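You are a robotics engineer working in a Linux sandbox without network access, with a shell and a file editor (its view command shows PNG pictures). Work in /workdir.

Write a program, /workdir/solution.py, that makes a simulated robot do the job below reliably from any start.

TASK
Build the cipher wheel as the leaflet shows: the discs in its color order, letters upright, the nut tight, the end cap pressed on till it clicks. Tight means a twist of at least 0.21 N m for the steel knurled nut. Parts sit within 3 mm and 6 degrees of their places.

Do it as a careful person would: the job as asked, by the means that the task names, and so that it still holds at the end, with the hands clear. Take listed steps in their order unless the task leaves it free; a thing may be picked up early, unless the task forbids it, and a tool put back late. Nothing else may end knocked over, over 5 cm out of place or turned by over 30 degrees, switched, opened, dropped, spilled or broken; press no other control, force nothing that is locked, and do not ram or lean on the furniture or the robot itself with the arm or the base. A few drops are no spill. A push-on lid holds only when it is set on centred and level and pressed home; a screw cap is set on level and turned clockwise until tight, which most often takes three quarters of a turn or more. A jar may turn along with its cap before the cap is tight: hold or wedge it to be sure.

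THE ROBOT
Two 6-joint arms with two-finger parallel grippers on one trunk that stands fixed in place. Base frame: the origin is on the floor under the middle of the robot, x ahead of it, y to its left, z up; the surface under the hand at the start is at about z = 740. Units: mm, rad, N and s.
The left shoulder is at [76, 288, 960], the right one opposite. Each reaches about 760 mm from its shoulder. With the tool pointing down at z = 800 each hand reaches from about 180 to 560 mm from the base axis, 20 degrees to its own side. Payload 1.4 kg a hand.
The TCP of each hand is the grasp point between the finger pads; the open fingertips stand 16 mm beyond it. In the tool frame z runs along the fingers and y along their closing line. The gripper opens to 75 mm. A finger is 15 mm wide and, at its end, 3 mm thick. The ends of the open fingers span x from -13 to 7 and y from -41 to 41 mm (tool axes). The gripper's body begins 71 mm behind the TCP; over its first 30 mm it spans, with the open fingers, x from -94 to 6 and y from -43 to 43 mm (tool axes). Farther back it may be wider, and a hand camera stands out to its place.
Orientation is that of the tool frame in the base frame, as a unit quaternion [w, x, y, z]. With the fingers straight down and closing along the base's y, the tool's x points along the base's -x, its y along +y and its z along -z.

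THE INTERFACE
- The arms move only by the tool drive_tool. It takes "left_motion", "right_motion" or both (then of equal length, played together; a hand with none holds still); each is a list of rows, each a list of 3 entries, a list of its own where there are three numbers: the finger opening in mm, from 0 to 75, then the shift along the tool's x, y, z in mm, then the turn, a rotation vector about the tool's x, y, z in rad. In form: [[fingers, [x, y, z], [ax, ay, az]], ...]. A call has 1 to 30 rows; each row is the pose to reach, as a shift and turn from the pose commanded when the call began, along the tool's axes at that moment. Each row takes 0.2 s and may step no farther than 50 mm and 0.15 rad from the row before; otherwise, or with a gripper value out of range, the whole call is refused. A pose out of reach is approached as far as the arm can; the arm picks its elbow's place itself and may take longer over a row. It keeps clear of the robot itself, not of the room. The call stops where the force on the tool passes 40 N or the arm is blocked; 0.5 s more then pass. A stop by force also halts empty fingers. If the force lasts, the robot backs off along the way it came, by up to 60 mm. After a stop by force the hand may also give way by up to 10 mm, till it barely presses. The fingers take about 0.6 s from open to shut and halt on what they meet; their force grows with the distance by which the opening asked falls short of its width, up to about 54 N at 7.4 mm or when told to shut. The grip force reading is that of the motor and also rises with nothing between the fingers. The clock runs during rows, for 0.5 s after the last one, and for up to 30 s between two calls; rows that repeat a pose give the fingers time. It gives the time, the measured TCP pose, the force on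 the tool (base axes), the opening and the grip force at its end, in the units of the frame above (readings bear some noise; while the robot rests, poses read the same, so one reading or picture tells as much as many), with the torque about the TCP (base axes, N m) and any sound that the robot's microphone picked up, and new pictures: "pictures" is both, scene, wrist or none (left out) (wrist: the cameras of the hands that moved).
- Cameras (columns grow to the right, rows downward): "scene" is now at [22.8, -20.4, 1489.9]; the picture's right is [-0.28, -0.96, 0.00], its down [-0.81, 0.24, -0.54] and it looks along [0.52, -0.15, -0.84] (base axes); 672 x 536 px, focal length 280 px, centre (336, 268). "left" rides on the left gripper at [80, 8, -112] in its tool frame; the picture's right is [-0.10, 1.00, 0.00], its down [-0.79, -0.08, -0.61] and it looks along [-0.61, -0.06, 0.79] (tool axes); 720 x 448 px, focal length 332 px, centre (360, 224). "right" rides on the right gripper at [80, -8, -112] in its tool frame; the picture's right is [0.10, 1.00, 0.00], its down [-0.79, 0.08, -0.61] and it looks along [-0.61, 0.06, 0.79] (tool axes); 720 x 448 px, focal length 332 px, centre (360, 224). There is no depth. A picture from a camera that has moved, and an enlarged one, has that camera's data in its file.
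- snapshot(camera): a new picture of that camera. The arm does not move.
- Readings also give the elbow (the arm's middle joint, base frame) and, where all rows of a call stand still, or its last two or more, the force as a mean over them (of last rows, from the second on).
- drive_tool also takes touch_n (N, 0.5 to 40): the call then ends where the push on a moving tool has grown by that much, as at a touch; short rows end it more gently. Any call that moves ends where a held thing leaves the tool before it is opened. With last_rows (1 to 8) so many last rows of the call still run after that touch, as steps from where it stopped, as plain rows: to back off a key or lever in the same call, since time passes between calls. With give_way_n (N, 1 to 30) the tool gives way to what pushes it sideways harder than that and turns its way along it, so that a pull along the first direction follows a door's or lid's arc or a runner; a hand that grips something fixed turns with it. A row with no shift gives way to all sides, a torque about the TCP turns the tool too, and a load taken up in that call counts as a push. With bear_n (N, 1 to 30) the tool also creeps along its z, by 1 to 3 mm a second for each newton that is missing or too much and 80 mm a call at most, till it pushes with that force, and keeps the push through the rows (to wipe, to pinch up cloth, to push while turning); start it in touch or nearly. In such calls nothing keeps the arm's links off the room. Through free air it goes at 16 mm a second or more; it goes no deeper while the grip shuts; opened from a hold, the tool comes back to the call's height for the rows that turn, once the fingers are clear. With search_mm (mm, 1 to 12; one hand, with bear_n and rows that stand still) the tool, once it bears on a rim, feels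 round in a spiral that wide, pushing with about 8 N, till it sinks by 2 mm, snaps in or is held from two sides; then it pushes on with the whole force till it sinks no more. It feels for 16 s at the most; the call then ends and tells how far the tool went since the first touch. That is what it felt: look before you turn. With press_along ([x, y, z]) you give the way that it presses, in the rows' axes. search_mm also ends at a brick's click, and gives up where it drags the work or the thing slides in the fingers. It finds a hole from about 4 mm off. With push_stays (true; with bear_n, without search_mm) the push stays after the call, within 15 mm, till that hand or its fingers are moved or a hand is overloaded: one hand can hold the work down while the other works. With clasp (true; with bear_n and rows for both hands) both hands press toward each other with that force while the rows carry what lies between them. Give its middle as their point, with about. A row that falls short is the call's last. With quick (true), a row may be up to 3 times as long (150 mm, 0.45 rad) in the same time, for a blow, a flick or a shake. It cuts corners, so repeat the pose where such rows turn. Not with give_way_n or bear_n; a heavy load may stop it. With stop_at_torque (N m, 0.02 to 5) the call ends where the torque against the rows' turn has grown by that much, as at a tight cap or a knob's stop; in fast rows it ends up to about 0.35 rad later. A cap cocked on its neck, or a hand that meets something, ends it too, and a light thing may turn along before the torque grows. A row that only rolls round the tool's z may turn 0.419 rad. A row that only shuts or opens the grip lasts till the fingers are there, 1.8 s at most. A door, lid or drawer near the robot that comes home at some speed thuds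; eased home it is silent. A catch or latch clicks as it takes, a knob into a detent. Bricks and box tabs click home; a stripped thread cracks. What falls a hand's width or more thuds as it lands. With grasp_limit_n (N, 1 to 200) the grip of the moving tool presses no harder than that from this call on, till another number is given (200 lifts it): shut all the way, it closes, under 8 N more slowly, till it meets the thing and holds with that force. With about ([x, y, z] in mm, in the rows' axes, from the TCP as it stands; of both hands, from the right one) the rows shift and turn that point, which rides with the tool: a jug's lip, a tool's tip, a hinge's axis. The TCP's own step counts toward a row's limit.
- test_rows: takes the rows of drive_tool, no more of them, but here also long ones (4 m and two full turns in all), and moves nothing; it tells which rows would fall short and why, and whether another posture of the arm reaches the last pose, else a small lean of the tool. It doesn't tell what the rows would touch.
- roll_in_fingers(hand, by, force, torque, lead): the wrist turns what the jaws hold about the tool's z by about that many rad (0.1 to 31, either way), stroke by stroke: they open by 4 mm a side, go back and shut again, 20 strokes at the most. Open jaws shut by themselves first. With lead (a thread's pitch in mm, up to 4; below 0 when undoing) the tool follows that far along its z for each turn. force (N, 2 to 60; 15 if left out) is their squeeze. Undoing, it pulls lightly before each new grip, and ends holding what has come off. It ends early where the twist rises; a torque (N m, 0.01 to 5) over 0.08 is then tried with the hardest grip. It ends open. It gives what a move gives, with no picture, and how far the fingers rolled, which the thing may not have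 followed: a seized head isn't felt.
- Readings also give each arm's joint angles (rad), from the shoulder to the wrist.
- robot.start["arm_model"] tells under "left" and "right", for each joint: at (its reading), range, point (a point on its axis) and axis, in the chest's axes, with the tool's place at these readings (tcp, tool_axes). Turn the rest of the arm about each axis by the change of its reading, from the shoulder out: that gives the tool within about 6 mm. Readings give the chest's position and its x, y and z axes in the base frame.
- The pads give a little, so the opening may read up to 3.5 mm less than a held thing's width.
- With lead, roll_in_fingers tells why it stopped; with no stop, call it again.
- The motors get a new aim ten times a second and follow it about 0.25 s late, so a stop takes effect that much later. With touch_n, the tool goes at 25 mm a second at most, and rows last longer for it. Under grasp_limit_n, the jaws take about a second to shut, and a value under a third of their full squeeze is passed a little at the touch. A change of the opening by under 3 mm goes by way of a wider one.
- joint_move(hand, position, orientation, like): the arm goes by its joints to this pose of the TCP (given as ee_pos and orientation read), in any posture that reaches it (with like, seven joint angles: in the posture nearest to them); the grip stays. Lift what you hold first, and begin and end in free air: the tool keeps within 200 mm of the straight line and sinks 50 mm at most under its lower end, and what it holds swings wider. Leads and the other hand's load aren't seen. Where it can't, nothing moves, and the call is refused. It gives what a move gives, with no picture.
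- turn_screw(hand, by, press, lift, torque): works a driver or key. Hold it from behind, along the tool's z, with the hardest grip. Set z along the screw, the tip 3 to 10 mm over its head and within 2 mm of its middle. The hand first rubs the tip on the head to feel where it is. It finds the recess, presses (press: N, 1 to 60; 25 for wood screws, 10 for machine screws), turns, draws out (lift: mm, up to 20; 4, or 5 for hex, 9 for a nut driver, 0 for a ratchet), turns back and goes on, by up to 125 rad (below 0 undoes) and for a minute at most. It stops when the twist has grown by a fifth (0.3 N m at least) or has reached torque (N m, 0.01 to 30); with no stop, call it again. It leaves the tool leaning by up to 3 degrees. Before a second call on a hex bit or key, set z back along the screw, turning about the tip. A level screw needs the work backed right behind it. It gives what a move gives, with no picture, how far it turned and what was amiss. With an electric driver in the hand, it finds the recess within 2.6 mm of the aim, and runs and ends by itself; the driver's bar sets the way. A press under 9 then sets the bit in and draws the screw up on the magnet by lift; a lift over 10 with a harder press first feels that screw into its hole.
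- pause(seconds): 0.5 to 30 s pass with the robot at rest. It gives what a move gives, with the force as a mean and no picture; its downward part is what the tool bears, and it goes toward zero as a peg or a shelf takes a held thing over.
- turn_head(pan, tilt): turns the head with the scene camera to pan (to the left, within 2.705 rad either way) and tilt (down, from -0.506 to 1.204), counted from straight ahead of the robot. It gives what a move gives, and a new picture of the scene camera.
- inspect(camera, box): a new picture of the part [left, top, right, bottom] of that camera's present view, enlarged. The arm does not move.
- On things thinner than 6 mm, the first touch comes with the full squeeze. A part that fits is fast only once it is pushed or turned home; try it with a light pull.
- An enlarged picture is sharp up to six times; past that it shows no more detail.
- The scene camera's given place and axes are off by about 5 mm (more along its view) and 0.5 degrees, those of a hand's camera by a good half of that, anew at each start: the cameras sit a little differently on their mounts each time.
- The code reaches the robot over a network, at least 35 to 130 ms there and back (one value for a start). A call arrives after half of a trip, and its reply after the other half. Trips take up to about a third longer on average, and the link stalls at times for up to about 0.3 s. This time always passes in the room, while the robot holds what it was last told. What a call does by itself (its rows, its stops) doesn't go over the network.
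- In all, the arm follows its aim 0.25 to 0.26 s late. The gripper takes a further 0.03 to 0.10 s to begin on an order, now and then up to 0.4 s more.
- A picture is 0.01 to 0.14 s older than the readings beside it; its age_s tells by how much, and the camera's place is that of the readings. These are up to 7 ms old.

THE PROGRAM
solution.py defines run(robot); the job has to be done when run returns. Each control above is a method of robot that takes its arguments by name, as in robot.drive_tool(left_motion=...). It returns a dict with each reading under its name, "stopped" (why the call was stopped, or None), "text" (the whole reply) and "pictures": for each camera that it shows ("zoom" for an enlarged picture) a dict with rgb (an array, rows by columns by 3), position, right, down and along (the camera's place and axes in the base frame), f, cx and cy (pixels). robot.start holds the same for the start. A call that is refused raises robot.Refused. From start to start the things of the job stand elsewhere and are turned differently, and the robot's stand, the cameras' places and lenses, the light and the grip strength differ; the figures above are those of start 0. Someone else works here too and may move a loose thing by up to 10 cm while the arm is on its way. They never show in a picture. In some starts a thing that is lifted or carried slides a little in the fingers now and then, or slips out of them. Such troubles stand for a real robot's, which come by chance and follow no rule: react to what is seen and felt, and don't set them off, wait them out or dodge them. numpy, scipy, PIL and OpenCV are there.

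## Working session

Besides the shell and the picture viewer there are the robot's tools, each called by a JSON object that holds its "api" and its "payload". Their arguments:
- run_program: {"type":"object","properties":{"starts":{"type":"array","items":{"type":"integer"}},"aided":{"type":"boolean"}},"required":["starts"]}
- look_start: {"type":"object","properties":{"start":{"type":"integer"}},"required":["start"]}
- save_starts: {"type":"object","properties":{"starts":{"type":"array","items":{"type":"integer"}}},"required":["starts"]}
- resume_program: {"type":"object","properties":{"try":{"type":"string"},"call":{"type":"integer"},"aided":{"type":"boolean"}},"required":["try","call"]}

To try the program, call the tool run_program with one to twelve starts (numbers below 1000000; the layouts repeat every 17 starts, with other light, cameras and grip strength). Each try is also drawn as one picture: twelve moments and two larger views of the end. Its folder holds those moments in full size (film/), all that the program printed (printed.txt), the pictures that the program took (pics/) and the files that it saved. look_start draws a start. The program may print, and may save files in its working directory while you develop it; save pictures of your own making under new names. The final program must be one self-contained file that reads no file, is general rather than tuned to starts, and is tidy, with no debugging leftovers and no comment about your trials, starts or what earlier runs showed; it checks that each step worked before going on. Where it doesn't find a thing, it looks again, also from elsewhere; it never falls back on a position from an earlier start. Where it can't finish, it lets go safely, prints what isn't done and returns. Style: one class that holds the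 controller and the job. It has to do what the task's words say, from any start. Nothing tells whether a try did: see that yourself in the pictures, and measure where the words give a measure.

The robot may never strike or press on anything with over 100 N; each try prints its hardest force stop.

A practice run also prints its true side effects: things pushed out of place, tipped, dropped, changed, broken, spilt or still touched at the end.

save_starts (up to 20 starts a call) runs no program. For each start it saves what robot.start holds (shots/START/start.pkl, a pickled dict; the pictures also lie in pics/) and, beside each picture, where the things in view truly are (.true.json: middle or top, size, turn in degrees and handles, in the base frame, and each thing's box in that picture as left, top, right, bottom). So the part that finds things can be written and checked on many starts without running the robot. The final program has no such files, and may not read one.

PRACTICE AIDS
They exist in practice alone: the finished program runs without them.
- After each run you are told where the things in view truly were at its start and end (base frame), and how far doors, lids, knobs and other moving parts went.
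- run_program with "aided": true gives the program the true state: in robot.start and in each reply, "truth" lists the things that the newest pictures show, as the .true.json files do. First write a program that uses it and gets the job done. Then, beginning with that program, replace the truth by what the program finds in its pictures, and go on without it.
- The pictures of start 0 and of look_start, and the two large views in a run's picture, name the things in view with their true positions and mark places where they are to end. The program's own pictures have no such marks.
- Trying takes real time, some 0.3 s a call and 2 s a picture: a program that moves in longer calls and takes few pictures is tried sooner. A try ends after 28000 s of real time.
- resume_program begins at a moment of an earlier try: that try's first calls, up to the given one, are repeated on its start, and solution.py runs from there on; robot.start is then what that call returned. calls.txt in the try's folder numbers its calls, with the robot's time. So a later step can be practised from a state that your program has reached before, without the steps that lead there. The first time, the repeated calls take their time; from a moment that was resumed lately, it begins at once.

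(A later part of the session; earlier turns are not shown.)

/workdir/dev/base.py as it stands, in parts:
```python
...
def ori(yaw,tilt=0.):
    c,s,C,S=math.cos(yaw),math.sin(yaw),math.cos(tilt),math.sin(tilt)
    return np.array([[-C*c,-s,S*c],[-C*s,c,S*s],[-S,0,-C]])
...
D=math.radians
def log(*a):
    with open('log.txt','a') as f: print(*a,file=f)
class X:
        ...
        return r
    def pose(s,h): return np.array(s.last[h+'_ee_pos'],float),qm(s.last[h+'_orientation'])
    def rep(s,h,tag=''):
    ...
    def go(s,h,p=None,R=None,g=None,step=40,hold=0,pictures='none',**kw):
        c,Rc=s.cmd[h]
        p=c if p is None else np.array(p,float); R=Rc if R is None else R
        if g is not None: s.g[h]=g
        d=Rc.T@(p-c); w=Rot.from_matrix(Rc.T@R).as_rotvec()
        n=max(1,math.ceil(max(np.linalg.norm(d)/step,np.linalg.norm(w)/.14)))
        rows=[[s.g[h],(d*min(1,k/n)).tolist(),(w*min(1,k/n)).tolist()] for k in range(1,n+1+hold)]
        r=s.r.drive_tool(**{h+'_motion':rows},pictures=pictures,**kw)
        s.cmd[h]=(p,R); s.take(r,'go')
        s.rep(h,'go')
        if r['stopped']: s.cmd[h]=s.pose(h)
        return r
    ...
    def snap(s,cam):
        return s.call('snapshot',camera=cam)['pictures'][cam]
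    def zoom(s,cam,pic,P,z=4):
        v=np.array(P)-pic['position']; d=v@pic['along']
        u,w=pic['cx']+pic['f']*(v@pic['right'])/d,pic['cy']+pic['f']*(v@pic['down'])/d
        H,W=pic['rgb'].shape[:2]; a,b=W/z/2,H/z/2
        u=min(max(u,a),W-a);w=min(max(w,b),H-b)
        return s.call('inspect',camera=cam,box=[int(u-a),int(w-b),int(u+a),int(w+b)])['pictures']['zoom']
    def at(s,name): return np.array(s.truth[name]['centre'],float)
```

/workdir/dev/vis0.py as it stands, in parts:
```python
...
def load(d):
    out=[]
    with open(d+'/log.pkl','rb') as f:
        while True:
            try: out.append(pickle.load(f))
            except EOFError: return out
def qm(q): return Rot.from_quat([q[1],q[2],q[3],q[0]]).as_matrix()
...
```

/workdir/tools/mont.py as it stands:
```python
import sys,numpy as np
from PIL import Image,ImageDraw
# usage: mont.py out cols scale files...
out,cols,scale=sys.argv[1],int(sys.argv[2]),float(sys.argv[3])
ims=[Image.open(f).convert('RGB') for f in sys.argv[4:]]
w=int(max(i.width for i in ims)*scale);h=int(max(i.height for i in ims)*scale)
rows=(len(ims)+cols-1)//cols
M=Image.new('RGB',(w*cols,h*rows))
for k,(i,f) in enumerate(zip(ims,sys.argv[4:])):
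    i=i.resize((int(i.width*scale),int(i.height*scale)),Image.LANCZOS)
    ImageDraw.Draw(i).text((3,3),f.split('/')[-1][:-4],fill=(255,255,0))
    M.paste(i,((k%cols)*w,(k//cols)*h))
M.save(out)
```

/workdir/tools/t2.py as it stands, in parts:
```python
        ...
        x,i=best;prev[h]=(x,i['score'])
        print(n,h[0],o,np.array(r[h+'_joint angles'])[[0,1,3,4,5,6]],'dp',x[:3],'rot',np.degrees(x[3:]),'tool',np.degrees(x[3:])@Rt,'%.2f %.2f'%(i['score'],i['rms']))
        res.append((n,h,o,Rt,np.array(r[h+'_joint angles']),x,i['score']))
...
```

View /workdir/view/a.png

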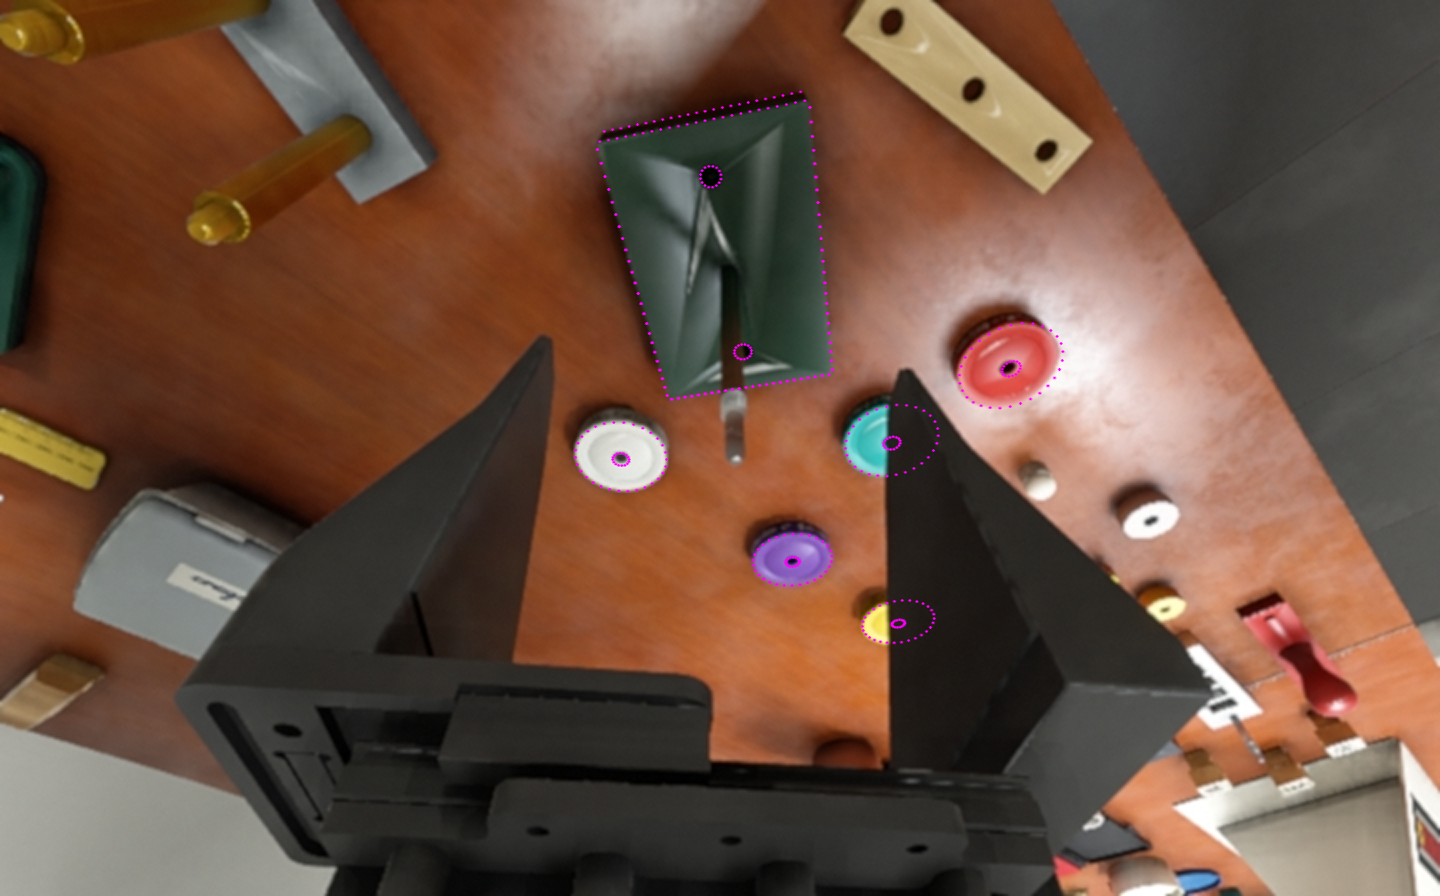

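```bash
cd /workdir; cat > dev/e3.py <<'E'
def run(robot):
    x=X(robot)
    L,R='left','right'
    F=x.at('green iron foot')
    x.go(L,[250,330,1000],ori(0)); x.go(R,[230,-300,1000],ori(0))
    # fingers of the right hand seen by the left camera
    x.go(R,[380,-10,960],ori(D(0)),g=40)
    x.go(L,[380,130,960],ori(D(-90),D(30)))
    pic=x.snap(L); x.zoom(L,pic,[380,-10,990],1.8)
    x.go(L,[300,250,1000],ori(D(-40)))
    x.go(R,[380,-10,960],ori(D(90)),g=40)
    x.go(L,[380,150,960],ori(D(-90),D(30)))
    pic=x.snap(L); x.zoom(L,pic,[380,-10,990],1.5)
    x.go(L,[250,330,1000],ori(0))
    # foot by its axle
    Rm=ori(D(45),D(20))
    x.go(R,[F[0]-3,F[1]-3,930],Rm,g=40)
    x.go(R,[F[0]-3,F[1]-3,850],Rm)
    pic=x.snap(R)
    x.go(R,g=0,hold=5,pictures='wrist')
    x.go(R,[F[0]-3,F[1]-3,870],step=5,hold=3,pictures='wrist')
    log(x.truth['green iron foot'])
    x.go(R,[F[0]-3+60,F[1]-3-40,870],step=10,hold=3,pictures='both')
    log(x.truth['green iron foot'])
    x.go(R,[F[0]-3+60,F[1]-3-40,848],step=5,hold=3)
    x.go(R,g=40,hold=3,pictures='wrist')
    log(x.truth['green iron foot'])
    x.go(R,[F[0]-3+60,F[1]-3-40,930])
    x.go(R,[230,-300,1000],ori(0))
    x.snap('scene')
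E
cat dev/base.py dev/e3.py > solution.py
```

```text
(no output)
```

{"api": "run_program", "payload": {"starts": [5], "aided": true}}

```text
start 5: the program ran to its end; ended at 35 s after 23 calls; force stops 0; side effects: none; picture: runs/006_start5/film.png
truly, at the start (base frame, mm): green iron foot middle [388.0, 23.0, 810.0], turned -125.0 degrees; blue cipher disc middle [357.0, -122.0, 746.0], turned 87.0 degrees; yellow cipher disc middle [488.0, 286.0, 746.0], turned 118.0 degrees; red cipher disc middle [330.0, 156.0, 746.0], turned 178.0 degrees; white cipher disc middle [504.0, 58.0, 746.0], turned 157.0 degrees; purple cipher disc middle [496.0, 186.0, 746.0], turned -7.0 degrees; orange cipher disc middle [287.0, -97.0, 746.0], turned 172.0 degrees; teal cipher disc middle [397.0, 153.0, 746.0], turned -86.0 degrees; brass post middle [447.0, -115.0, 799.0], turned 68.0 degrees; brass post middle [430.0, -160.0, 799.0], turned 68.0 degrees; maple bridge middle [276.0, 40.0, 745.0], turned 102.0 degrees; steel knurled nut middle [326.0, 308.0, 747.0], turned 136.0 degrees; white end cap middle [358.0, 237.0, 750.0], turned 29.0 degrees; post holder middle [438.0, -137.0, 748.0], turned -112.0 degrees; brass thumb nut middle [375.0, 344.0, 747.0], turned 90.0 degrees; brass thumb nut middle [355.0, 398.0, 747.0], turned 90.0 degrees
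truly, at the end (base frame, mm): green iron foot middle [388.0, 23.0, 810.0], turned -125.0 degrees; blue cipher disc middle [357.0, -122.0, 746.0], turned 87.0 degrees; yellow cipher disc middle [488.0, 286.0, 746.0], turned 118.0 degrees; red cipher disc middle [330.0, 156.0, 746.0], turned 178.0 degrees; white cipher disc middle [504.0, 58.0, 746.0], turned 157.0 degrees; purple cipher disc middle [496.0, 186.0, 746.0], turned -7.0 degrees; orange cipher disc middle [287.0, -97.0, 746.0], turned 172.0 degrees; teal cipher disc middle [397.0, 153.0, 746.0], turned -86.0 degrees; brass post middle [447.0, -115.0, 799.0], turned 68.0 degrees; brass post middle [430.0, -160.0, 799.0], turned 68.0 degrees; maple bridge middle [276.0, 40.0, 745.0], turned 102.0 degrees; steel knurled nut middle [326.0, 308.0, 747.0], turned 136.0 degrees; white end cap middle [358.0, 237.0, 750.0], turned 29.0 degrees; brass thumb nut middle [375.0, 344.0, 747.0], turned 90.0 degrees; brass thumb nut middle [355.0, 398.0, 747.0], turned 90.0 degrees; letter block middle [430.0, 390.0, 756.0], turned -87.0 degrees
truly, parts that move: hole punch lever turns from 0 (shut) to 27 (open) degrees: -0 at the start, -0 to -0 on the way, -0 at the end
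```

```bash
cd /workdir; d=$(ls -d runs/* | tail -1); tail -22 $d/log.txt | cut -c1-200; python3 tools/mont.py view/a.png 3 0.93 $(ls $d/pics/*png | grep -v 000_ | head -9)
```

```text
2 go right t 3.4 p [ 230.3 -300.   999.7] err [ 0.3  0.  -0.3] rot [-0.23 -0.23 -0.23] F [1.6, -0.2, 1.1] M [-0.01, 0.02, 0.02] gap 75.0 0.1 stop None
3 go right t 5.8 p [372.  -20.7 960.4] err [ -8.  -10.7   0.4] rot [0.23 0.   0.23] F [-2.4, -1.6, -1.7] M [0.01, -0.01, 0.0] gap 39.8 0.0 stop None
    >> ['right hand out of reach, approached as far as the arm can: row 9 (row 9: joint 4 at its end (1 is at the shoulder); short by 14.0 mm and 0.0 rad)']
4 go left t 9.0 p [379.6 130.8 959.5] err [-0.4  0.8 -0.5] rot [0.   0.04 0.16] F [-2.1, 0.7, -1.3] M [-0.01, -0.01, 0.02] gap 75.1 0.0 stop None
7 go left t 11.4 p [299.3 249.6 999.7] err [-0.7 -0.4 -0.3] rot [-0.03  0.25 -0.24] F [-0.7, -1.7, -0.5] M [-0.01, -0.01, 0.0] gap 75.1 0.1 stop None
8 go right t 12.6 p [371.4 -22.3 957.4] err [ -8.6 -12.3  -2.6] rot [  0.69  -0.17 -71.47] F [1.2, 1.2, 0.1] M [-0.01, -0.02, -0.03] gap 39.8 0.0 stop None
    >> ['right hand out of reach, approached as far as the arm can: row 3 (row 3: joint 4 at its end (1 is at the shoulder); short by 2.0 mm and 0.07 rad)']
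9 go left t 14.8 p [379.1 151.2 960. ] err [-0.9  1.2  0. ] rot [ 0.16  0.   -0.  ] F [-1.1, -0.1, -0.4] M [0.02, 0.02, 0.05] gap 75.1 0.0 stop None
12 go left t 17.9 p [250.5 329.7 999.8] err [ 0.5 -0.3 -0.2] rot [-0.23  0.   -0.11] F [-1.7, -0.3, -0.3] M [-0.01, -0.02, -0.01] gap 75.1 0.0 stop None
13 go right t 19.9 p [401.7 -18.  928.1] err [ 16.7 -38.   -1.9] rot [  0.9   -0.13 -71.15] F [1.7, 1.5, -0.6] M [0.0, 0.02, 0.0] gap 39.8 0.1 stop None
14 go right t 21.1 p [401.9 -16.7 848.9] err [ 16.9 -36.7  -1.1] rot [  1.15  -0.05 -71.25] F [0.3, 0.2, -0.7] M [0.0, 0.0, 0.03] gap 39.8 0.0 stop None
16 go right t 23.2 p [401.3 -17.  848. ] err [ 16.3 -37.   -2. ] rot [  0.82  -0.3  -71.05] F [-0.5, -1.6, -0.4] M [0.05, 0.0, 0.01] gap 0.1 45.0 stop None
17 go right t 25.4 p [402.2 -16.3 866.8] err [ 17.2 -36.3  -3.2] rot [  0.66  -0.23 -71.08] F [0.3, 0.1, -0.7] M [0.03, 0.0, 0.0] gap 0.1 45.6 stop None
{'name': 'green iron foot', 'centre': [388.0, 23.0, 810.0], 'size': [120.0, 80.0, 141.0], 'yaw': -125.0, 'tilt': 0, 'foot_top_z': [740.0, 881.0]}
18 go right t 28.2 p [383.4 -87.5 867.2] err [-61.6 -67.5  -2.8] rot [  0.53  -0.44 -71.36] F [0.4, 0.2, -0.7] M [-0.03, 0.01, 0.0] gap 0.1 45.1 stop None
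{'name': 'green iron foot', 'centre': [388.0, 23.0, 810.0], 'size': [120.0, 80.0, 141.0], 'yaw': -125.0, 'tilt': 0, 'foot_top_z': [740.0, 881.0]}
19 go right t 30.4 p [384.7 -86.8 847. ] err [-60.3 -66.8  -1. ] rot [  0.67  -0.52 -71.22] F [0.0, -0.2, 0.6] M [0.01, 0.01, 0.0] gap 0.1 45.3 stop None
20 go right t 32.0 p [383.8 -86.5 845.9] err [-61.2 -66.5  -2.1] rot [  0.67  -0.52 -71.22] F [-0.7, -1.0, 0.5] M [0.0, 0.02, -0.01] gap 40.1 0.1 stop None
{'name': 'green iron foot', 'centre': [388.0, 23.0, 810.0], 'size': [120.0, 80.0, 141.0], 'yaw': -125.0, 'tilt': 0, 'foot_top_z': [740.0, 881.0]}
21 go right t 33.2 p [382.7 -87.7 926.6] err [-62.3 -67.7  -3.4] rot [  0.6   -0.41 -71.12] F [1.7, 1.0, -0.1] M [0.01, 0.0, 0.02] gap 40.1 0.1 stop None
22 go right t 35.0 p [179.6 -19.2 969.2] err [-50.4 280.8 -30.8] rot [ -1.19  -8.32 -52.63] F [0.8, 1.0, -0.4] M [0.03, 0.01, -0.01] gap 40.1 0.0 stop None
    >> ['right hand out of reach, approached as far as the arm can: row 6 (row 6: joint 6 at its end (1 is at the shoulder); short by 22.0 mm and 0.052 rad)']
```

View /workdir/view/a.png

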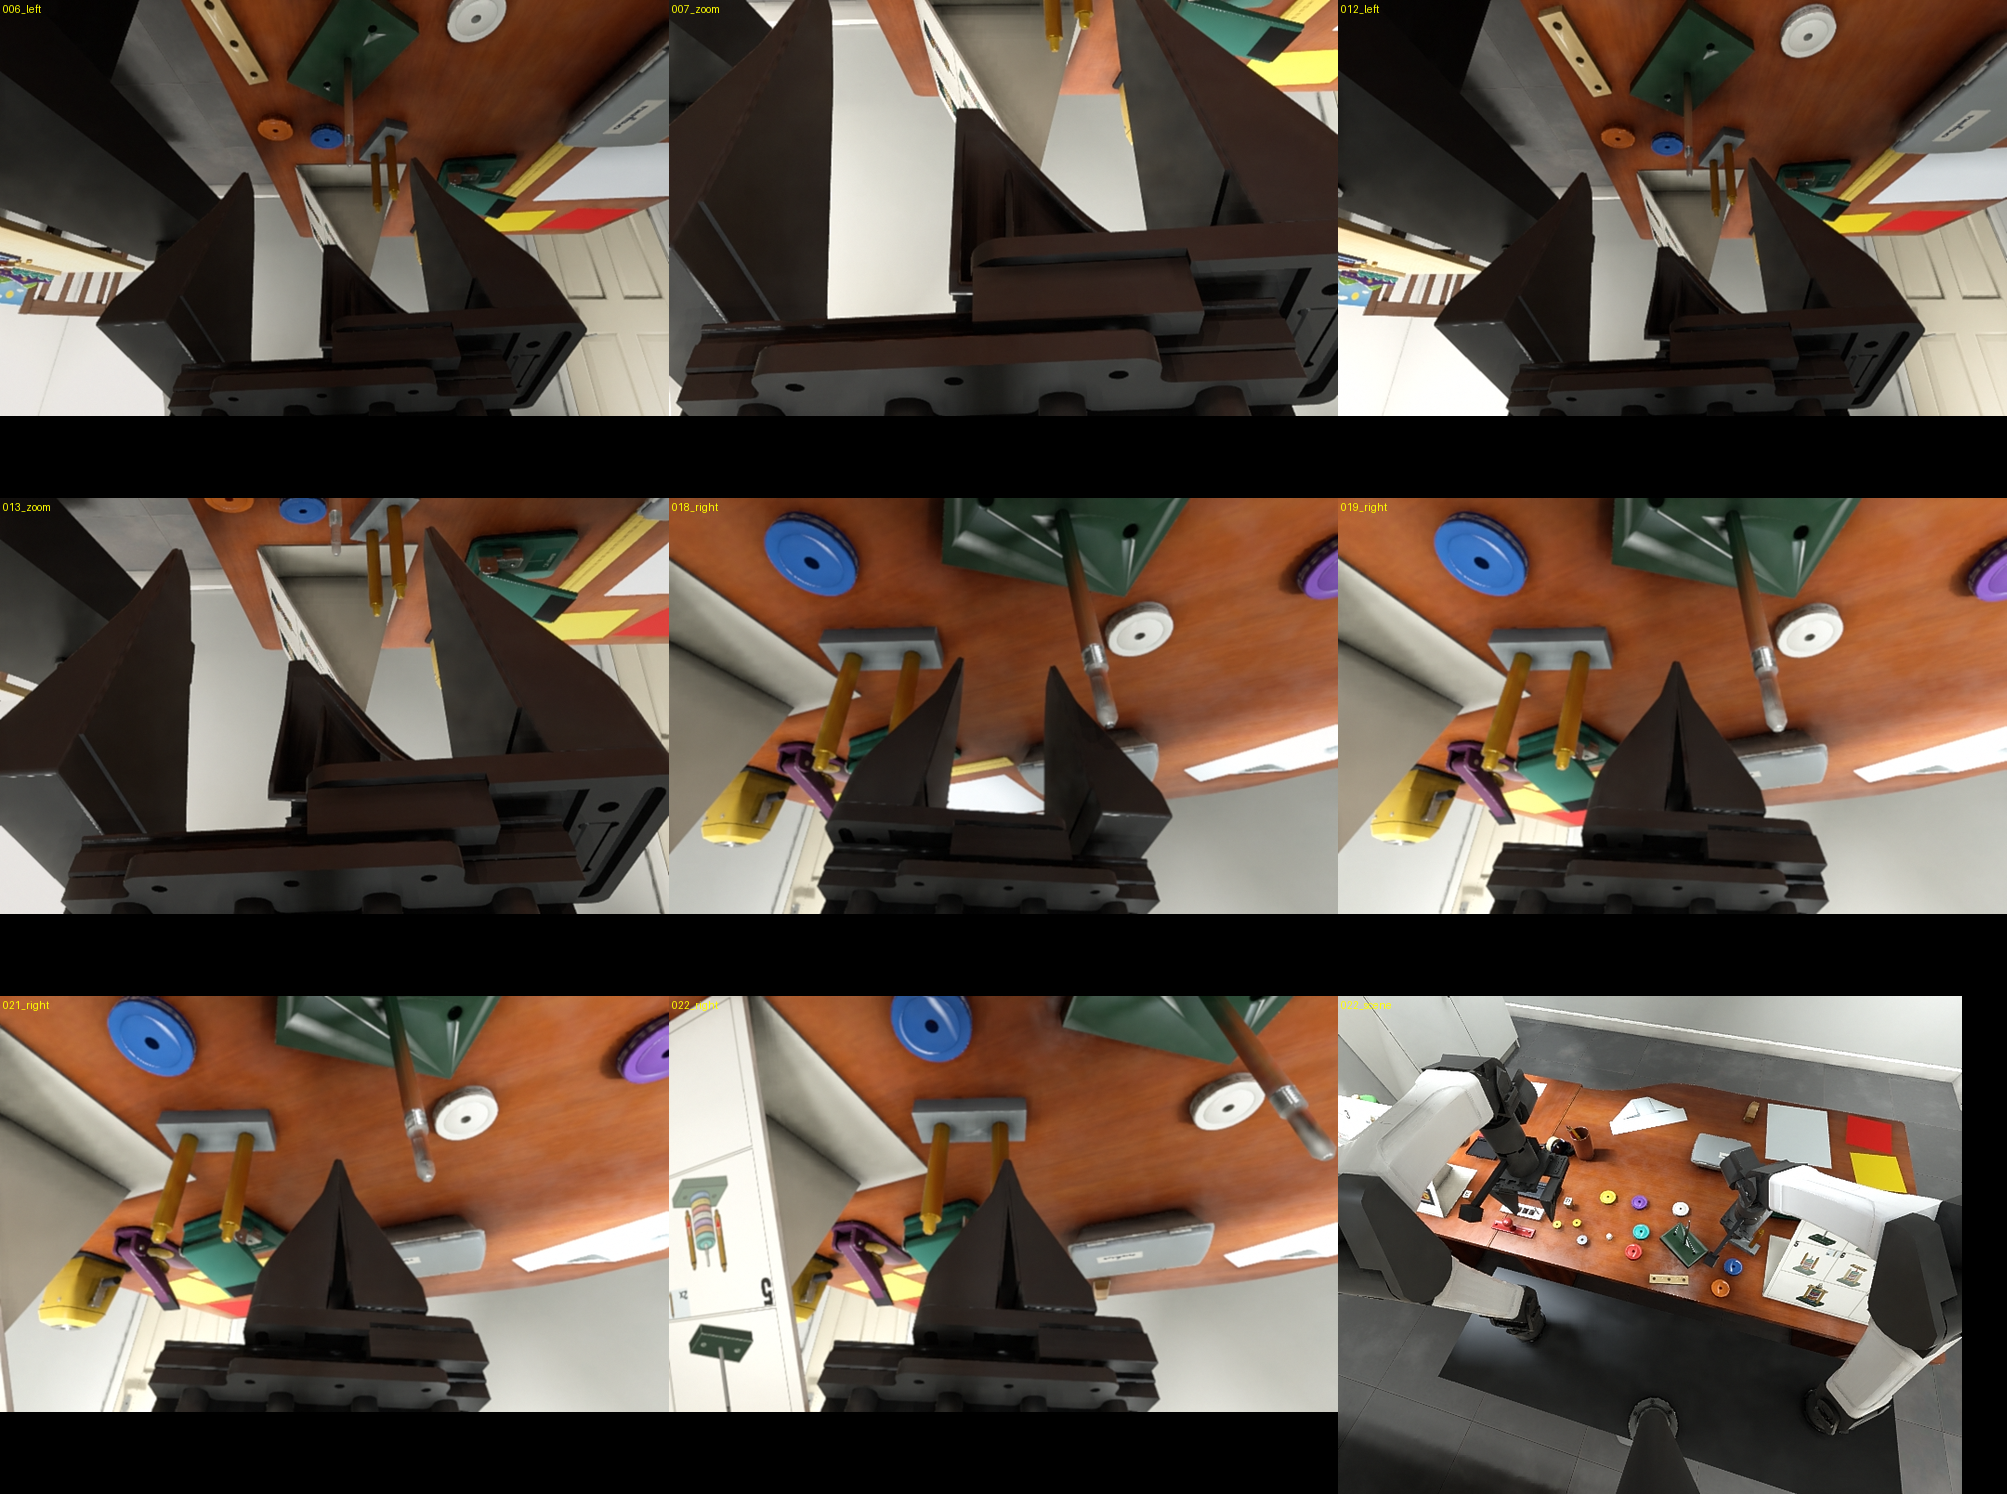

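```bash
cd /workdir; cat >> dev/base.py <<'E'
def joints(h,p,R):
    sg=1 if h=='right' else -1
    w=np.array(p,float)-166.3*R[:,2]-44*R[:,0]-[60,-300*sg,960]
    a=math.atan2(w[1],w[0]); er=np.array([math.cos(a),math.sin(a),0]); et=np.array([-er[1],er[0],0])
    z=R[:,2]; ph=math.atan2(-z[2],z@er); side=math.asin(z@et)
    r=w@er-20-74*math.cos(ph); u=w[2]+74*math.sin(ph); L=math.hypot(r,u); fo=math.hypot(245,60)
    if L>515: return None,L
    sh=math.atan2(r,u)-math.acos((264**2+L*L-fo*fo)/(2*264*L))
    el=math.pi-math.acos((264**2+fo*fo-L*L)/(2*264*fo))+math.atan2(60,245)
    up=er*math.sin(ph)+np.array([0,0,math.cos(ph)])
    roll=math.atan2(np.cross(-up,R[:,0])@z,-up@R[:,0])
    return np.array([a*sg,sh,el,ph-(sh+el-math.pi/2),side,roll]),L
E
python3 - <<'E'
import sys;sys.path.insert(0,'/workdir/dev')
from vis0 import load
from base import *
for n,t,r,c in load('/workdir/runs/005_start5')[23:30:2]+load('/workdir/runs/005_start5')[53:60:2]:
    h='right' if n<35 else 'left'
    print(joints(h,r[h+'_ee_pos'],qm(r[h+'_orientation'])),r[h+'_joint angles'])
def ok(r,z,t,roll):
    q,L=joints('right',[60+r,-300,z],ori(D(roll),D(t)))
    return q is not None and L<505 and abs(q[3])<1.5 and abs(q[5])<2.0
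for roll in (0,30,60,90):
  for z in (757,840,870,910,940):
    print(roll,z,[max([r for r in range(200,760,2) if ok(r,z,t,roll)],default=0) for t in (-10,0,5,10,15,20,25,30,35,40,45)])
s=open('/workdir/dev/base.py').read()
s=s.replace("if r['stopped']: s.cmd[h]=s.pose(h)","if r['stopped'] or 'out of reach' in r['text']: s.cmd[h]=s.pose(h)")
open('/workdir/dev/base.py','w').write(s)
E
cat > dev/e3.py <<'E'
def run(robot):
    x=X(robot)
    L,R='left','right'
    F=x.at('green iron foot')
    x.go(L,[250,330,1000],ori(0))
    Rm=ori(D(45),D(20))
    x.go(R,[F[0]-5,F[1]-5,930],Rm,g=40)
    x.go(R,[F[0]-5,F[1]-5,850],Rm)
    pic=x.snap(R)
    x.go(R,g=0,hold=5,pictures='wrist')
    x.go(R,[F[0]-3,F[1]-3,885],step=5,hold=3,pictures='wrist')
    log(x.truth['green iron foot'])
    x.go(R,[F[0]-3+30,F[1]-3-60,885],step=10,hold=3,pictures='both')
    log(x.truth['green iron foot'])
    x.go(R,[F[0]-3+30,F[1]-3-60,852],step=5,hold=3)
    x.go(R,g=40,hold=3,pictures='wrist')
    log(x.truth['green iron foot'])
    x.go(R,[F[0]-3+30,F[1]-3-60,930])
    x.go(R,[230,-300,1000],ori(0))
    x.snap('scene')
E
cat dev/base.py dev/e3.py > solution.py
```

```text
(array([0.65, 0.63, 1.27, 1.24, 0.  , 1.33]), 449.2559486267573) [0.654, 0.63, 0.0, 1.269, 1.241, 1.569, 1.328]
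(array([ 0.82,  0.76,  1.06,  1.32, -0.  , -0.6 ]), 473.93385685784517) [0.817, 0.757, 0.0, 1.056, 1.325, 1.573, -0.595]
(array([ 0.82,  0.94,  0.74,  1.54, -0.02, -0.56]), 499.9855709554564) [0.819, 0.941, 0.0, 0.747, 1.538, 1.593, -0.557]
(array([ 0.6 ,  0.28,  1.81,  0.74,  0.31, -0.71]), 366.11415283697795) [0.602, 0.281, 0.0, 1.806, 0.742, 1.26, -0.71]
(array([ 0.8 ,  0.62,  1.27,  1.25, -0.  ,  1.29]), 448.9337410114346) [0.803, 0.621, 0.0, 1.271, 1.251, 1.567, -1.288]
(array([ 0.64,  0.74,  1.08,  1.33, -0.  , -0.63]), 471.59655743536575) [0.637, 0.737, 0.0, 1.08, 1.33, 1.569, 0.628]
(array([ 0.64,  0.92,  0.77,  1.54, -0.03, -0.55]), 498.0455906052382) [0.635, 0.923, 0.0, 0.771, 1.536, 1.543, 0.555]
(array([ 0.86,  0.27,  1.81,  0.76,  0.32, -0.72]), 365.9230872706291) [0.86, 0.274, 0.0, 1.806, 0.763, 1.887, 0.724]
0 757 [438, 478, 500, 520, 542, 564, 584, 606, 626, 644, 662]
0 840 [426, 466, 486, 506, 528, 550, 572, 594, 616, 636, 656]
0 870 [410, 458, 478, 498, 520, 542, 564, 586, 608, 630, 650]
0 910 [380, 442, 462, 484, 506, 528, 550, 572, 596, 618, 640]
0 940 [346, 418, 450, 470, 492, 514, 536, 560, 584, 606, 630]
30 757 [448, 484, 502, 520, 540, 558, 576, 594, 612, 628, 644]
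30 840 [436, 470, 488, 508, 526, 544, 564, 582, 600, 620, 636]
30 870 [422, 462, 480, 498, 518, 536, 556, 574, 594, 612, 630]
30 910 [392, 448, 466, 484, 502, 522, 542, 560, 580, 600, 620]
30 940 [360, 424, 452, 470, 488, 508, 528, 548, 568, 588, 608]
60 757 [476, 500, 510, 522, 532, 542, 552, 562, 572, 580, 588]
60 840 [464, 486, 496, 508, 518, 528, 540, 550, 560, 568, 578]
60 870 [456, 478, 488, 498, 510, 520, 530, 540, 552, 562, 572]
60 910 [430, 462, 474, 484, 494, 506, 516, 526, 538, 548, 558]
60 940 [400, 440, 456, 470, 482, 492, 502, 514, 524, 536, 546]
90 757 [516, 520, 522, 522, 522, 522, 520, 516, 514, 510, 504]
90 840 [504, 508, 508, 508, 508, 508, 506, 504, 502, 498, 494]
90 870 [498, 500, 500, 500, 500, 498, 498, 496, 492, 488, 478]
90 910 [482, 484, 484, 484, 482, 480, 478, 472, 466, 458, 446]
90 940 [460, 460, 460, 460, 458, 454, 450, 444, 436, 424, 406]
```

{"api": "run_program", "payload": {"starts": [5], "aided": true}}

```text
start 5: the program ran to its end; ended at 20 s after 12 calls; force stops 0; side effects: none; picture: runs/007_start5/film.png
truly, at the start (base frame, mm): green iron foot middle [388.0, 23.0, 810.0], turned -125.0 degrees; blue cipher disc middle [357.0, -122.0, 746.0], turned 87.0 degrees; yellow cipher disc middle [488.0, 286.0, 746.0], turned 118.0 degrees; red cipher disc middle [330.0, 156.0, 746.0], turned 178.0 degrees; white cipher disc middle [504.0, 58.0, 746.0], turned 157.0 degrees; purple cipher disc middle [496.0, 186.0, 746.0], turned -7.0 degrees; orange cipher disc middle [287.0, -97.0, 746.0], turned 172.0 degrees; teal cipher disc middle [397.0, 153.0, 746.0], turned -86.0 degrees; brass post middle [447.0, -115.0, 799.0], turned 68.0 degrees; brass post middle [430.0, -160.0, 799.0], turned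 68.0 degrees; maple bridge middle [276.0, 40.0, 745.0], turned 102.0 degrees; steel knurled nut middle [326.0, 308.0, 747.0], turned 136.0 degrees; white end cap middle [358.0, 237.0, 750.0], turned 29.0 degrees; post holder middle [438.0, -137.0, 748.0], turned -112.0 degrees; brass thumb nut middle [375.0, 344.0, 747.0], turned 90.0 degrees; brass thumb nut middle [355.0, 398.0, 747.0], turned 90.0 degrees
truly, at the end (base frame, mm): green iron foot middle [404.0, -42.0, 810.0], turned -126.0 degrees; blue cipher disc middle [357.0, -122.0, 746.0], turned 87.0 degrees; yellow cipher disc middle [488.0, 286.0, 746.0], turned 118.0 degrees; red cipher disc middle [330.0, 156.0, 746.0], turned 178.0 degrees; white cipher disc middle [504.0, 58.0, 746.0], turned 157.0 degrees; purple cipher disc middle [496.0, 186.0, 746.0], turned -7.0 degrees; orange cipher disc middle [287.0, -97.0, 746.0], turned 172.0 degrees; teal cipher disc middle [397.0, 153.0, 746.0], turned -86.0 degrees; brass post middle [447.0, -115.0, 799.0], turned 68.0 degrees; brass post middle [430.0, -160.0, 799.0], turned 68.0 degrees; maple bridge middle [276.0, 40.0, 745.0], turned 102.0 degrees; steel knurled nut middle [326.0, 308.0, 747.0], turned 136.0 degrees; white end cap middle [358.0, 237.0, 750.0], turned 29.0 degrees; cipher leaflet middle [386.0, -421.0, 873.0], turned -92.0 degrees; brass thumb nut middle [355.0, 398.0, 747.0], turned 90.0 degrees; brass thumb nut middle [375.0, 344.0, 747.0], turned 90.0 degrees
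```

```bash
cd /workdir; d=$(ls -d runs/* | tail -1); tail -22 $d/log.txt | cut -c1-200; python3 tools/mont.py view/a.png 3 0.6 $(ls $d/pics/*png | grep -v 000_ | head -6)
```

```text
1 go left t 1.6 p [251.2 330.9 999.8] err [ 1.2  0.9 -0.2] rot [0. 0. 0.] F [0.8, 0.8, -0.6] M [-0.01, 0.0, 0.04] gap 75.1 0.1 stop None
2 go right t 3.6 p [383.5  16.9 930.4] err [ 0.5 -1.1  0.4] rot [-0.04  0.06 -0.25] F [0.1, 1.2, 0.9] M [-0.01, 0.03, -0.04] gap 39.9 0.0 stop None
3 go right t 4.8 p [382.   17.7 850.6] err [-1.  -0.3  0.6] rot [ 0.01 -0.06 -0.21] F [0.5, -0.5, 0.4] M [-0.04, 0.01, -0.02] gap 39.9 0.0 stop None
5 go right t 6.9 p [383.3  16.4 850.2] err [ 0.3 -1.6  0.2] rot [-0.47 -0.38 -0.31] F [0.6, -0.3, 0.4] M [-0.21, -0.06, -0.04] gap 7.8 59.1 stop None
6 go right t 9.7 p [377.4  10.7 874.7] err [ -7.6  -9.3 -10.3] rot [-2.57  1.89 -0.15] F [-1.4, -0.1, -12.0] M [-0.07, 0.01, 0.02] gap 7.8 58.9 stop None
{'name': 'green iron foot', 'centre': [380.0, 17.0, 831.0], 'size': [120.0, 80.0, 141.0], 'yaw': -125.0, 'tilt': 3, 'foot_top_z': [757.0, 905.0]}
7 go right t 12.3 p [405.9 -48.4 874.9] err [ -9.1  -8.4 -10.1] rot [-2.46  2.32 -0.34] F [0.0, 0.7, -12.4] M [-0.07, 0.03, 0.01] gap 7.8 59.3 stop None
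{'name': 'green iron foot', 'centre': [407.0, -42.0, 832.0], 'size': [120.0, 80.0, 141.0], 'yaw': -125.0, 'tilt': 3, 'foot_top_z': [758.0, 906.0]}
8 go right t 15.0 p [402.  -51.  850.8] err [-13.  -11.   -1.2] rot [-2.79  2.82 -0.36] F [-2.8, 0.3, 6.4] M [-0.22, -0.26, -0.06] gap 7.8 59.1 stop None
9 go right t 16.6 p [413.7 -41.1 852.2] err [-1.3 -1.1  0.2] rot [-0.53 -0.04 -0.06] F [-0.4, 0.6, 0.7] M [-0.02, 0.07, 0.03] gap 40.0 0.1 stop None
{'name': 'green iron foot', 'centre': [404.0, -42.0, 810.0], 'size': [120.0, 80.0, 141.0], 'yaw': -126.0, 'tilt': 0, 'foot_top_z': [740.0, 881.0]}
10 go right t 17.6 p [414.9 -40.5 928.4] err [-0.1 -0.5 -1.6] rot [-0.25 -0.17  0.06] F [-0.5, -0.6, -0.5] M [0.02, -0.01, -0.02] gap 40.0 0.2 stop None
11 go right t 20.0 p [ 230.8 -298.9  999.9] err [ 0.8  1.1 -0.1] rot [-0.11  0.    0.  ] F [0.3, -0.1, 0.4] M [-0.02, 0.01, 0.02] gap 40.0 0.0 stop None
```

View /workdir/view/a.png

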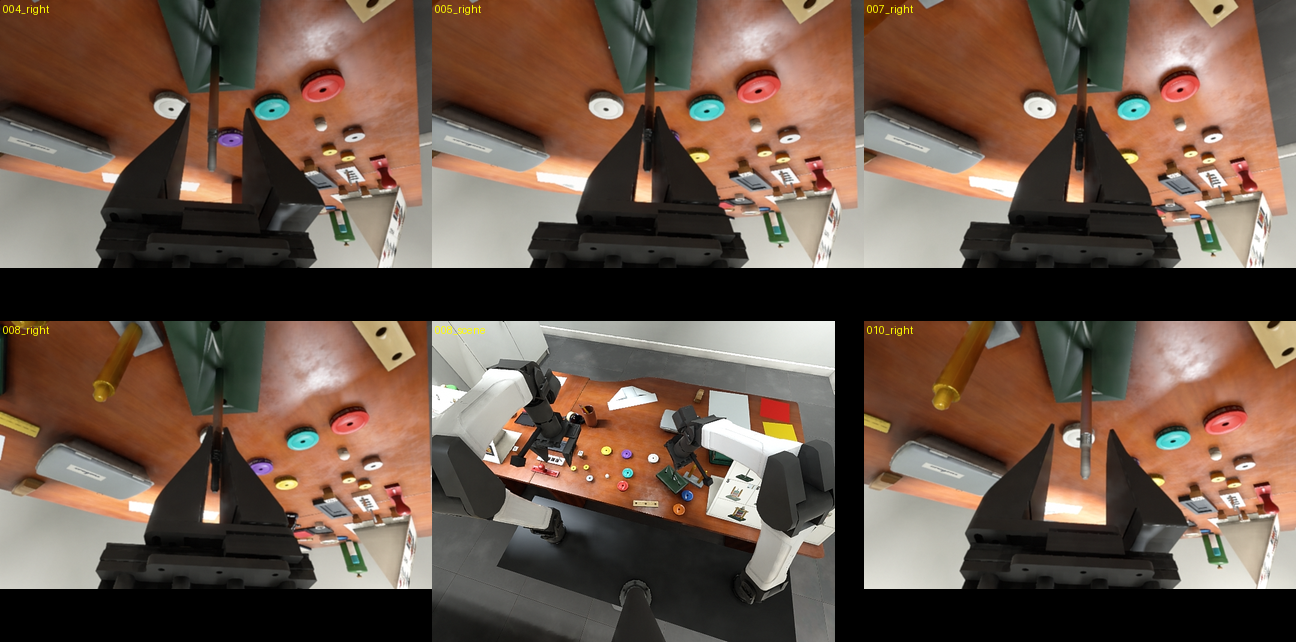

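```bash
cd /workdir; cat > dev/e4lib.py <<'E'
ERR={'right':(np.array([3,3,-5.]),Rot.from_rotvec(np.radians([2.1,-.9,-2.])).as_matrix()),'left':(np.array([4,3.5,-5.]),Rot.from_rotvec(np.radians([.5,2.2,2.5])).as_matrix())}
SG={'right':1,'left':-1}
def rad(h,P): return math.atan2(P[1]+300*SG[h],P[0]-60)
def tgo(x,h,p,R=None,**kw):
    return x.go(h,np.array(p,float)-ERR[h][0],None if R is None else ERR[h][1].T@R,**kw)
def rel(x,h,d,**kw): return x.go(h,x.cmd[h][0]+np.array(d,float),**kw)
def T(x,name,near=None):
    c=[t for t in x.log[-1][2]['truth'] if t['name']==name]
    if near is not None: c.sort(key=lambda t:np.linalg.norm(np.array(t['centre'])-near))
    if not c: log('   not seen',name); return None
    log('   TRUTH',name,c[0]['centre'],c[0]['yaw'],c[0]['tilt'],c[0]['foot_top_z']); return c[0]
def pick(x,h,P,z,yaw,tilt,g,up=930):
    R=ori(yaw,tilt); d=np.array([P[0],P[1],z])-R[:,2]*9
    tgo(x,h,[d[0],d[1],up],R,g=g); tgo(x,h,d+[0,0,20],pictures='wrist'); tgo(x,h,d,step=10)
    x.go(h,g=0,hold=3,pictures='wrist')
    tgo(x,h,[d[0],d[1],up])
    return R
def align(x,h,name,goal,n=3,tol=.9):
    for i in range(n):
        x.snap(h); t=T(x,name,x.pose(h)[0]); d=np.array(goal,float)-t['centre']
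        if np.linalg.norm(d[:2])<tol and abs(d[2])<2: break
        rel(x,h,d)
    return t
def park(x,h):
    rel(x,h,[0,0,max(0,935-x.cmd[h][0][2])]); x.go(h,[230,-300*SG[h],980],ori(0))
E
cat > dev/e4.py <<'E'
def run(robot):
    x=X(robot)
    L,R='left','right'
    x.go(L,[230,300,980],ori(0)); x.go(R,[230,-300,980],ori(0)); x.snap('scene')
    F=x.at('green iron foot'); prev=None
    for k,c in enumerate('blue yellow red white purple orange teal'.split()):
        name=c+' cipher disc'; P=x.at(name); h=L if P[1]>0 else R
        log('=====',name)
        if prev and prev!=h: park(x,prev)
        prev=h; tilt=D(10)
        pick(x,h,P,748,rad(h,P),tilt,66)
        Rm=ori(rad(h,F),tilt); tgo(x,h,np.array([F[0],F[1],915])-Rm[:,2]*9,Rm)
        align(x,h,name,[F[0],F[1],893])
        zf=760+12*k
        rel(x,h,[0,0,-25],step=5,touch_n=6,pictures='wrist'); t=T(x,name)
        rel(x,h,[0,0,max(zf+1,820)-t['centre'][2]],step=5,touch_n=6,pictures='wrist'); T(x,name)
        x.go(h,g=66,hold=3,pictures='wrist'); T(x,name)
        rel(x,h,[0,0,930-x.cmd[h][0][2]])
    park(x,h); x.snap('scene')
E
cat dev/base.py dev/e4lib.py dev/e4.py > solution.py
```

```text
(no output)
```

{"api": "run_program", "payload": {"starts": [5], "aided": true}}

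```text
start 5: the program ran to its end; ended at 145 s after 121 calls; force stops 0; side effects: none; picture: runs/008_start5/film.png
truly, at the start (base frame, mm): green iron foot middle [388.0, 23.0, 810.0], turned -125.0 degrees; blue cipher disc middle [357.0, -122.0, 746.0], turned 87.0 degrees; yellow cipher disc middle [488.0, 286.0, 746.0], turned 118.0 degrees; red cipher disc middle [330.0, 156.0, 746.0], turned 178.0 degrees; white cipher disc middle [504.0, 58.0, 746.0], turned 157.0 degrees; purple cipher disc middle [496.0, 186.0, 746.0], turned -7.0 degrees; orange cipher disc middle [287.0, -97.0, 746.0], turned 172.0 degrees; teal cipher disc middle [397.0, 153.0, 746.0], turned -86.0 degrees; brass post middle [447.0, -115.0, 799.0], turned 68.0 degrees; brass post middle [430.0, -160.0, 799.0], turned 68.0 degrees; maple bridge middle [276.0, 40.0, 745.0], turned 102.0 degrees; steel knurled nut middle [326.0, 308.0, 747.0], turned 136.0 degrees; white end cap middle [358.0, 237.0, 750.0], turned 29.0 degrees; post holder middle [438.0, -137.0, 748.0], turned -112.0 degrees; brass thumb nut middle [375.0, 344.0, 747.0], turned 90.0 degrees; brass thumb nut middle [355.0, 398.0, 747.0], turned 90.0 degrees
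truly, at the end (base frame, mm): green iron foot middle [388.0, 23.0, 810.0], turned -125.0 degrees; blue cipher disc middle [360.0, -136.0, 746.0], turned 91.0 degrees; yellow cipher disc middle [556.0, 258.0, 746.0], turned 115.0 degrees; red cipher disc middle [388.0, 24.0, 763.0], turned 166.0 degrees; white cipher disc middle [388.0, 24.0, 775.0], turned 147.0 degrees; purple cipher disc middle [388.0, 24.0, 787.0], turned -33.0 degrees; orange cipher disc middle [388.0, 24.0, 799.0], turned 177.0 degrees; teal cipher disc middle [388.0, 23.0, 811.0], turned -103.0 degrees; brass post middle [446.0, -106.0, 799.0], turned 59.0 degrees; brass post middle [430.0, -160.0, 799.0], turned 68.0 degrees; maple bridge middle [276.0, 40.0, 745.0], turned 102.0 degrees; steel knurled nut middle [326.0, 308.0, 747.0], turned 136.0 degrees; white end cap middle [358.0, 237.0, 750.0], turned 29.0 degrees; cipher leaflet middle [386.0, -421.0, 873.0], turned -92.0 degrees; brass thumb nut middle [375.0, 344.0, 747.0], turned 90.0 degrees; red stamp handle middle [310.0, 520.0, 768.0], turned -90.0 degrees
truly, parts that move: hole punch lever turns from 0 (shut) to 27 (open) degrees: -0 at the start, -0 to -0 on the way, -0 at the end; crayon case lid turns from 0 (shut) to 115 (open) degrees: -0 at the start, -0 to -0 on the way, -0 at the end
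```

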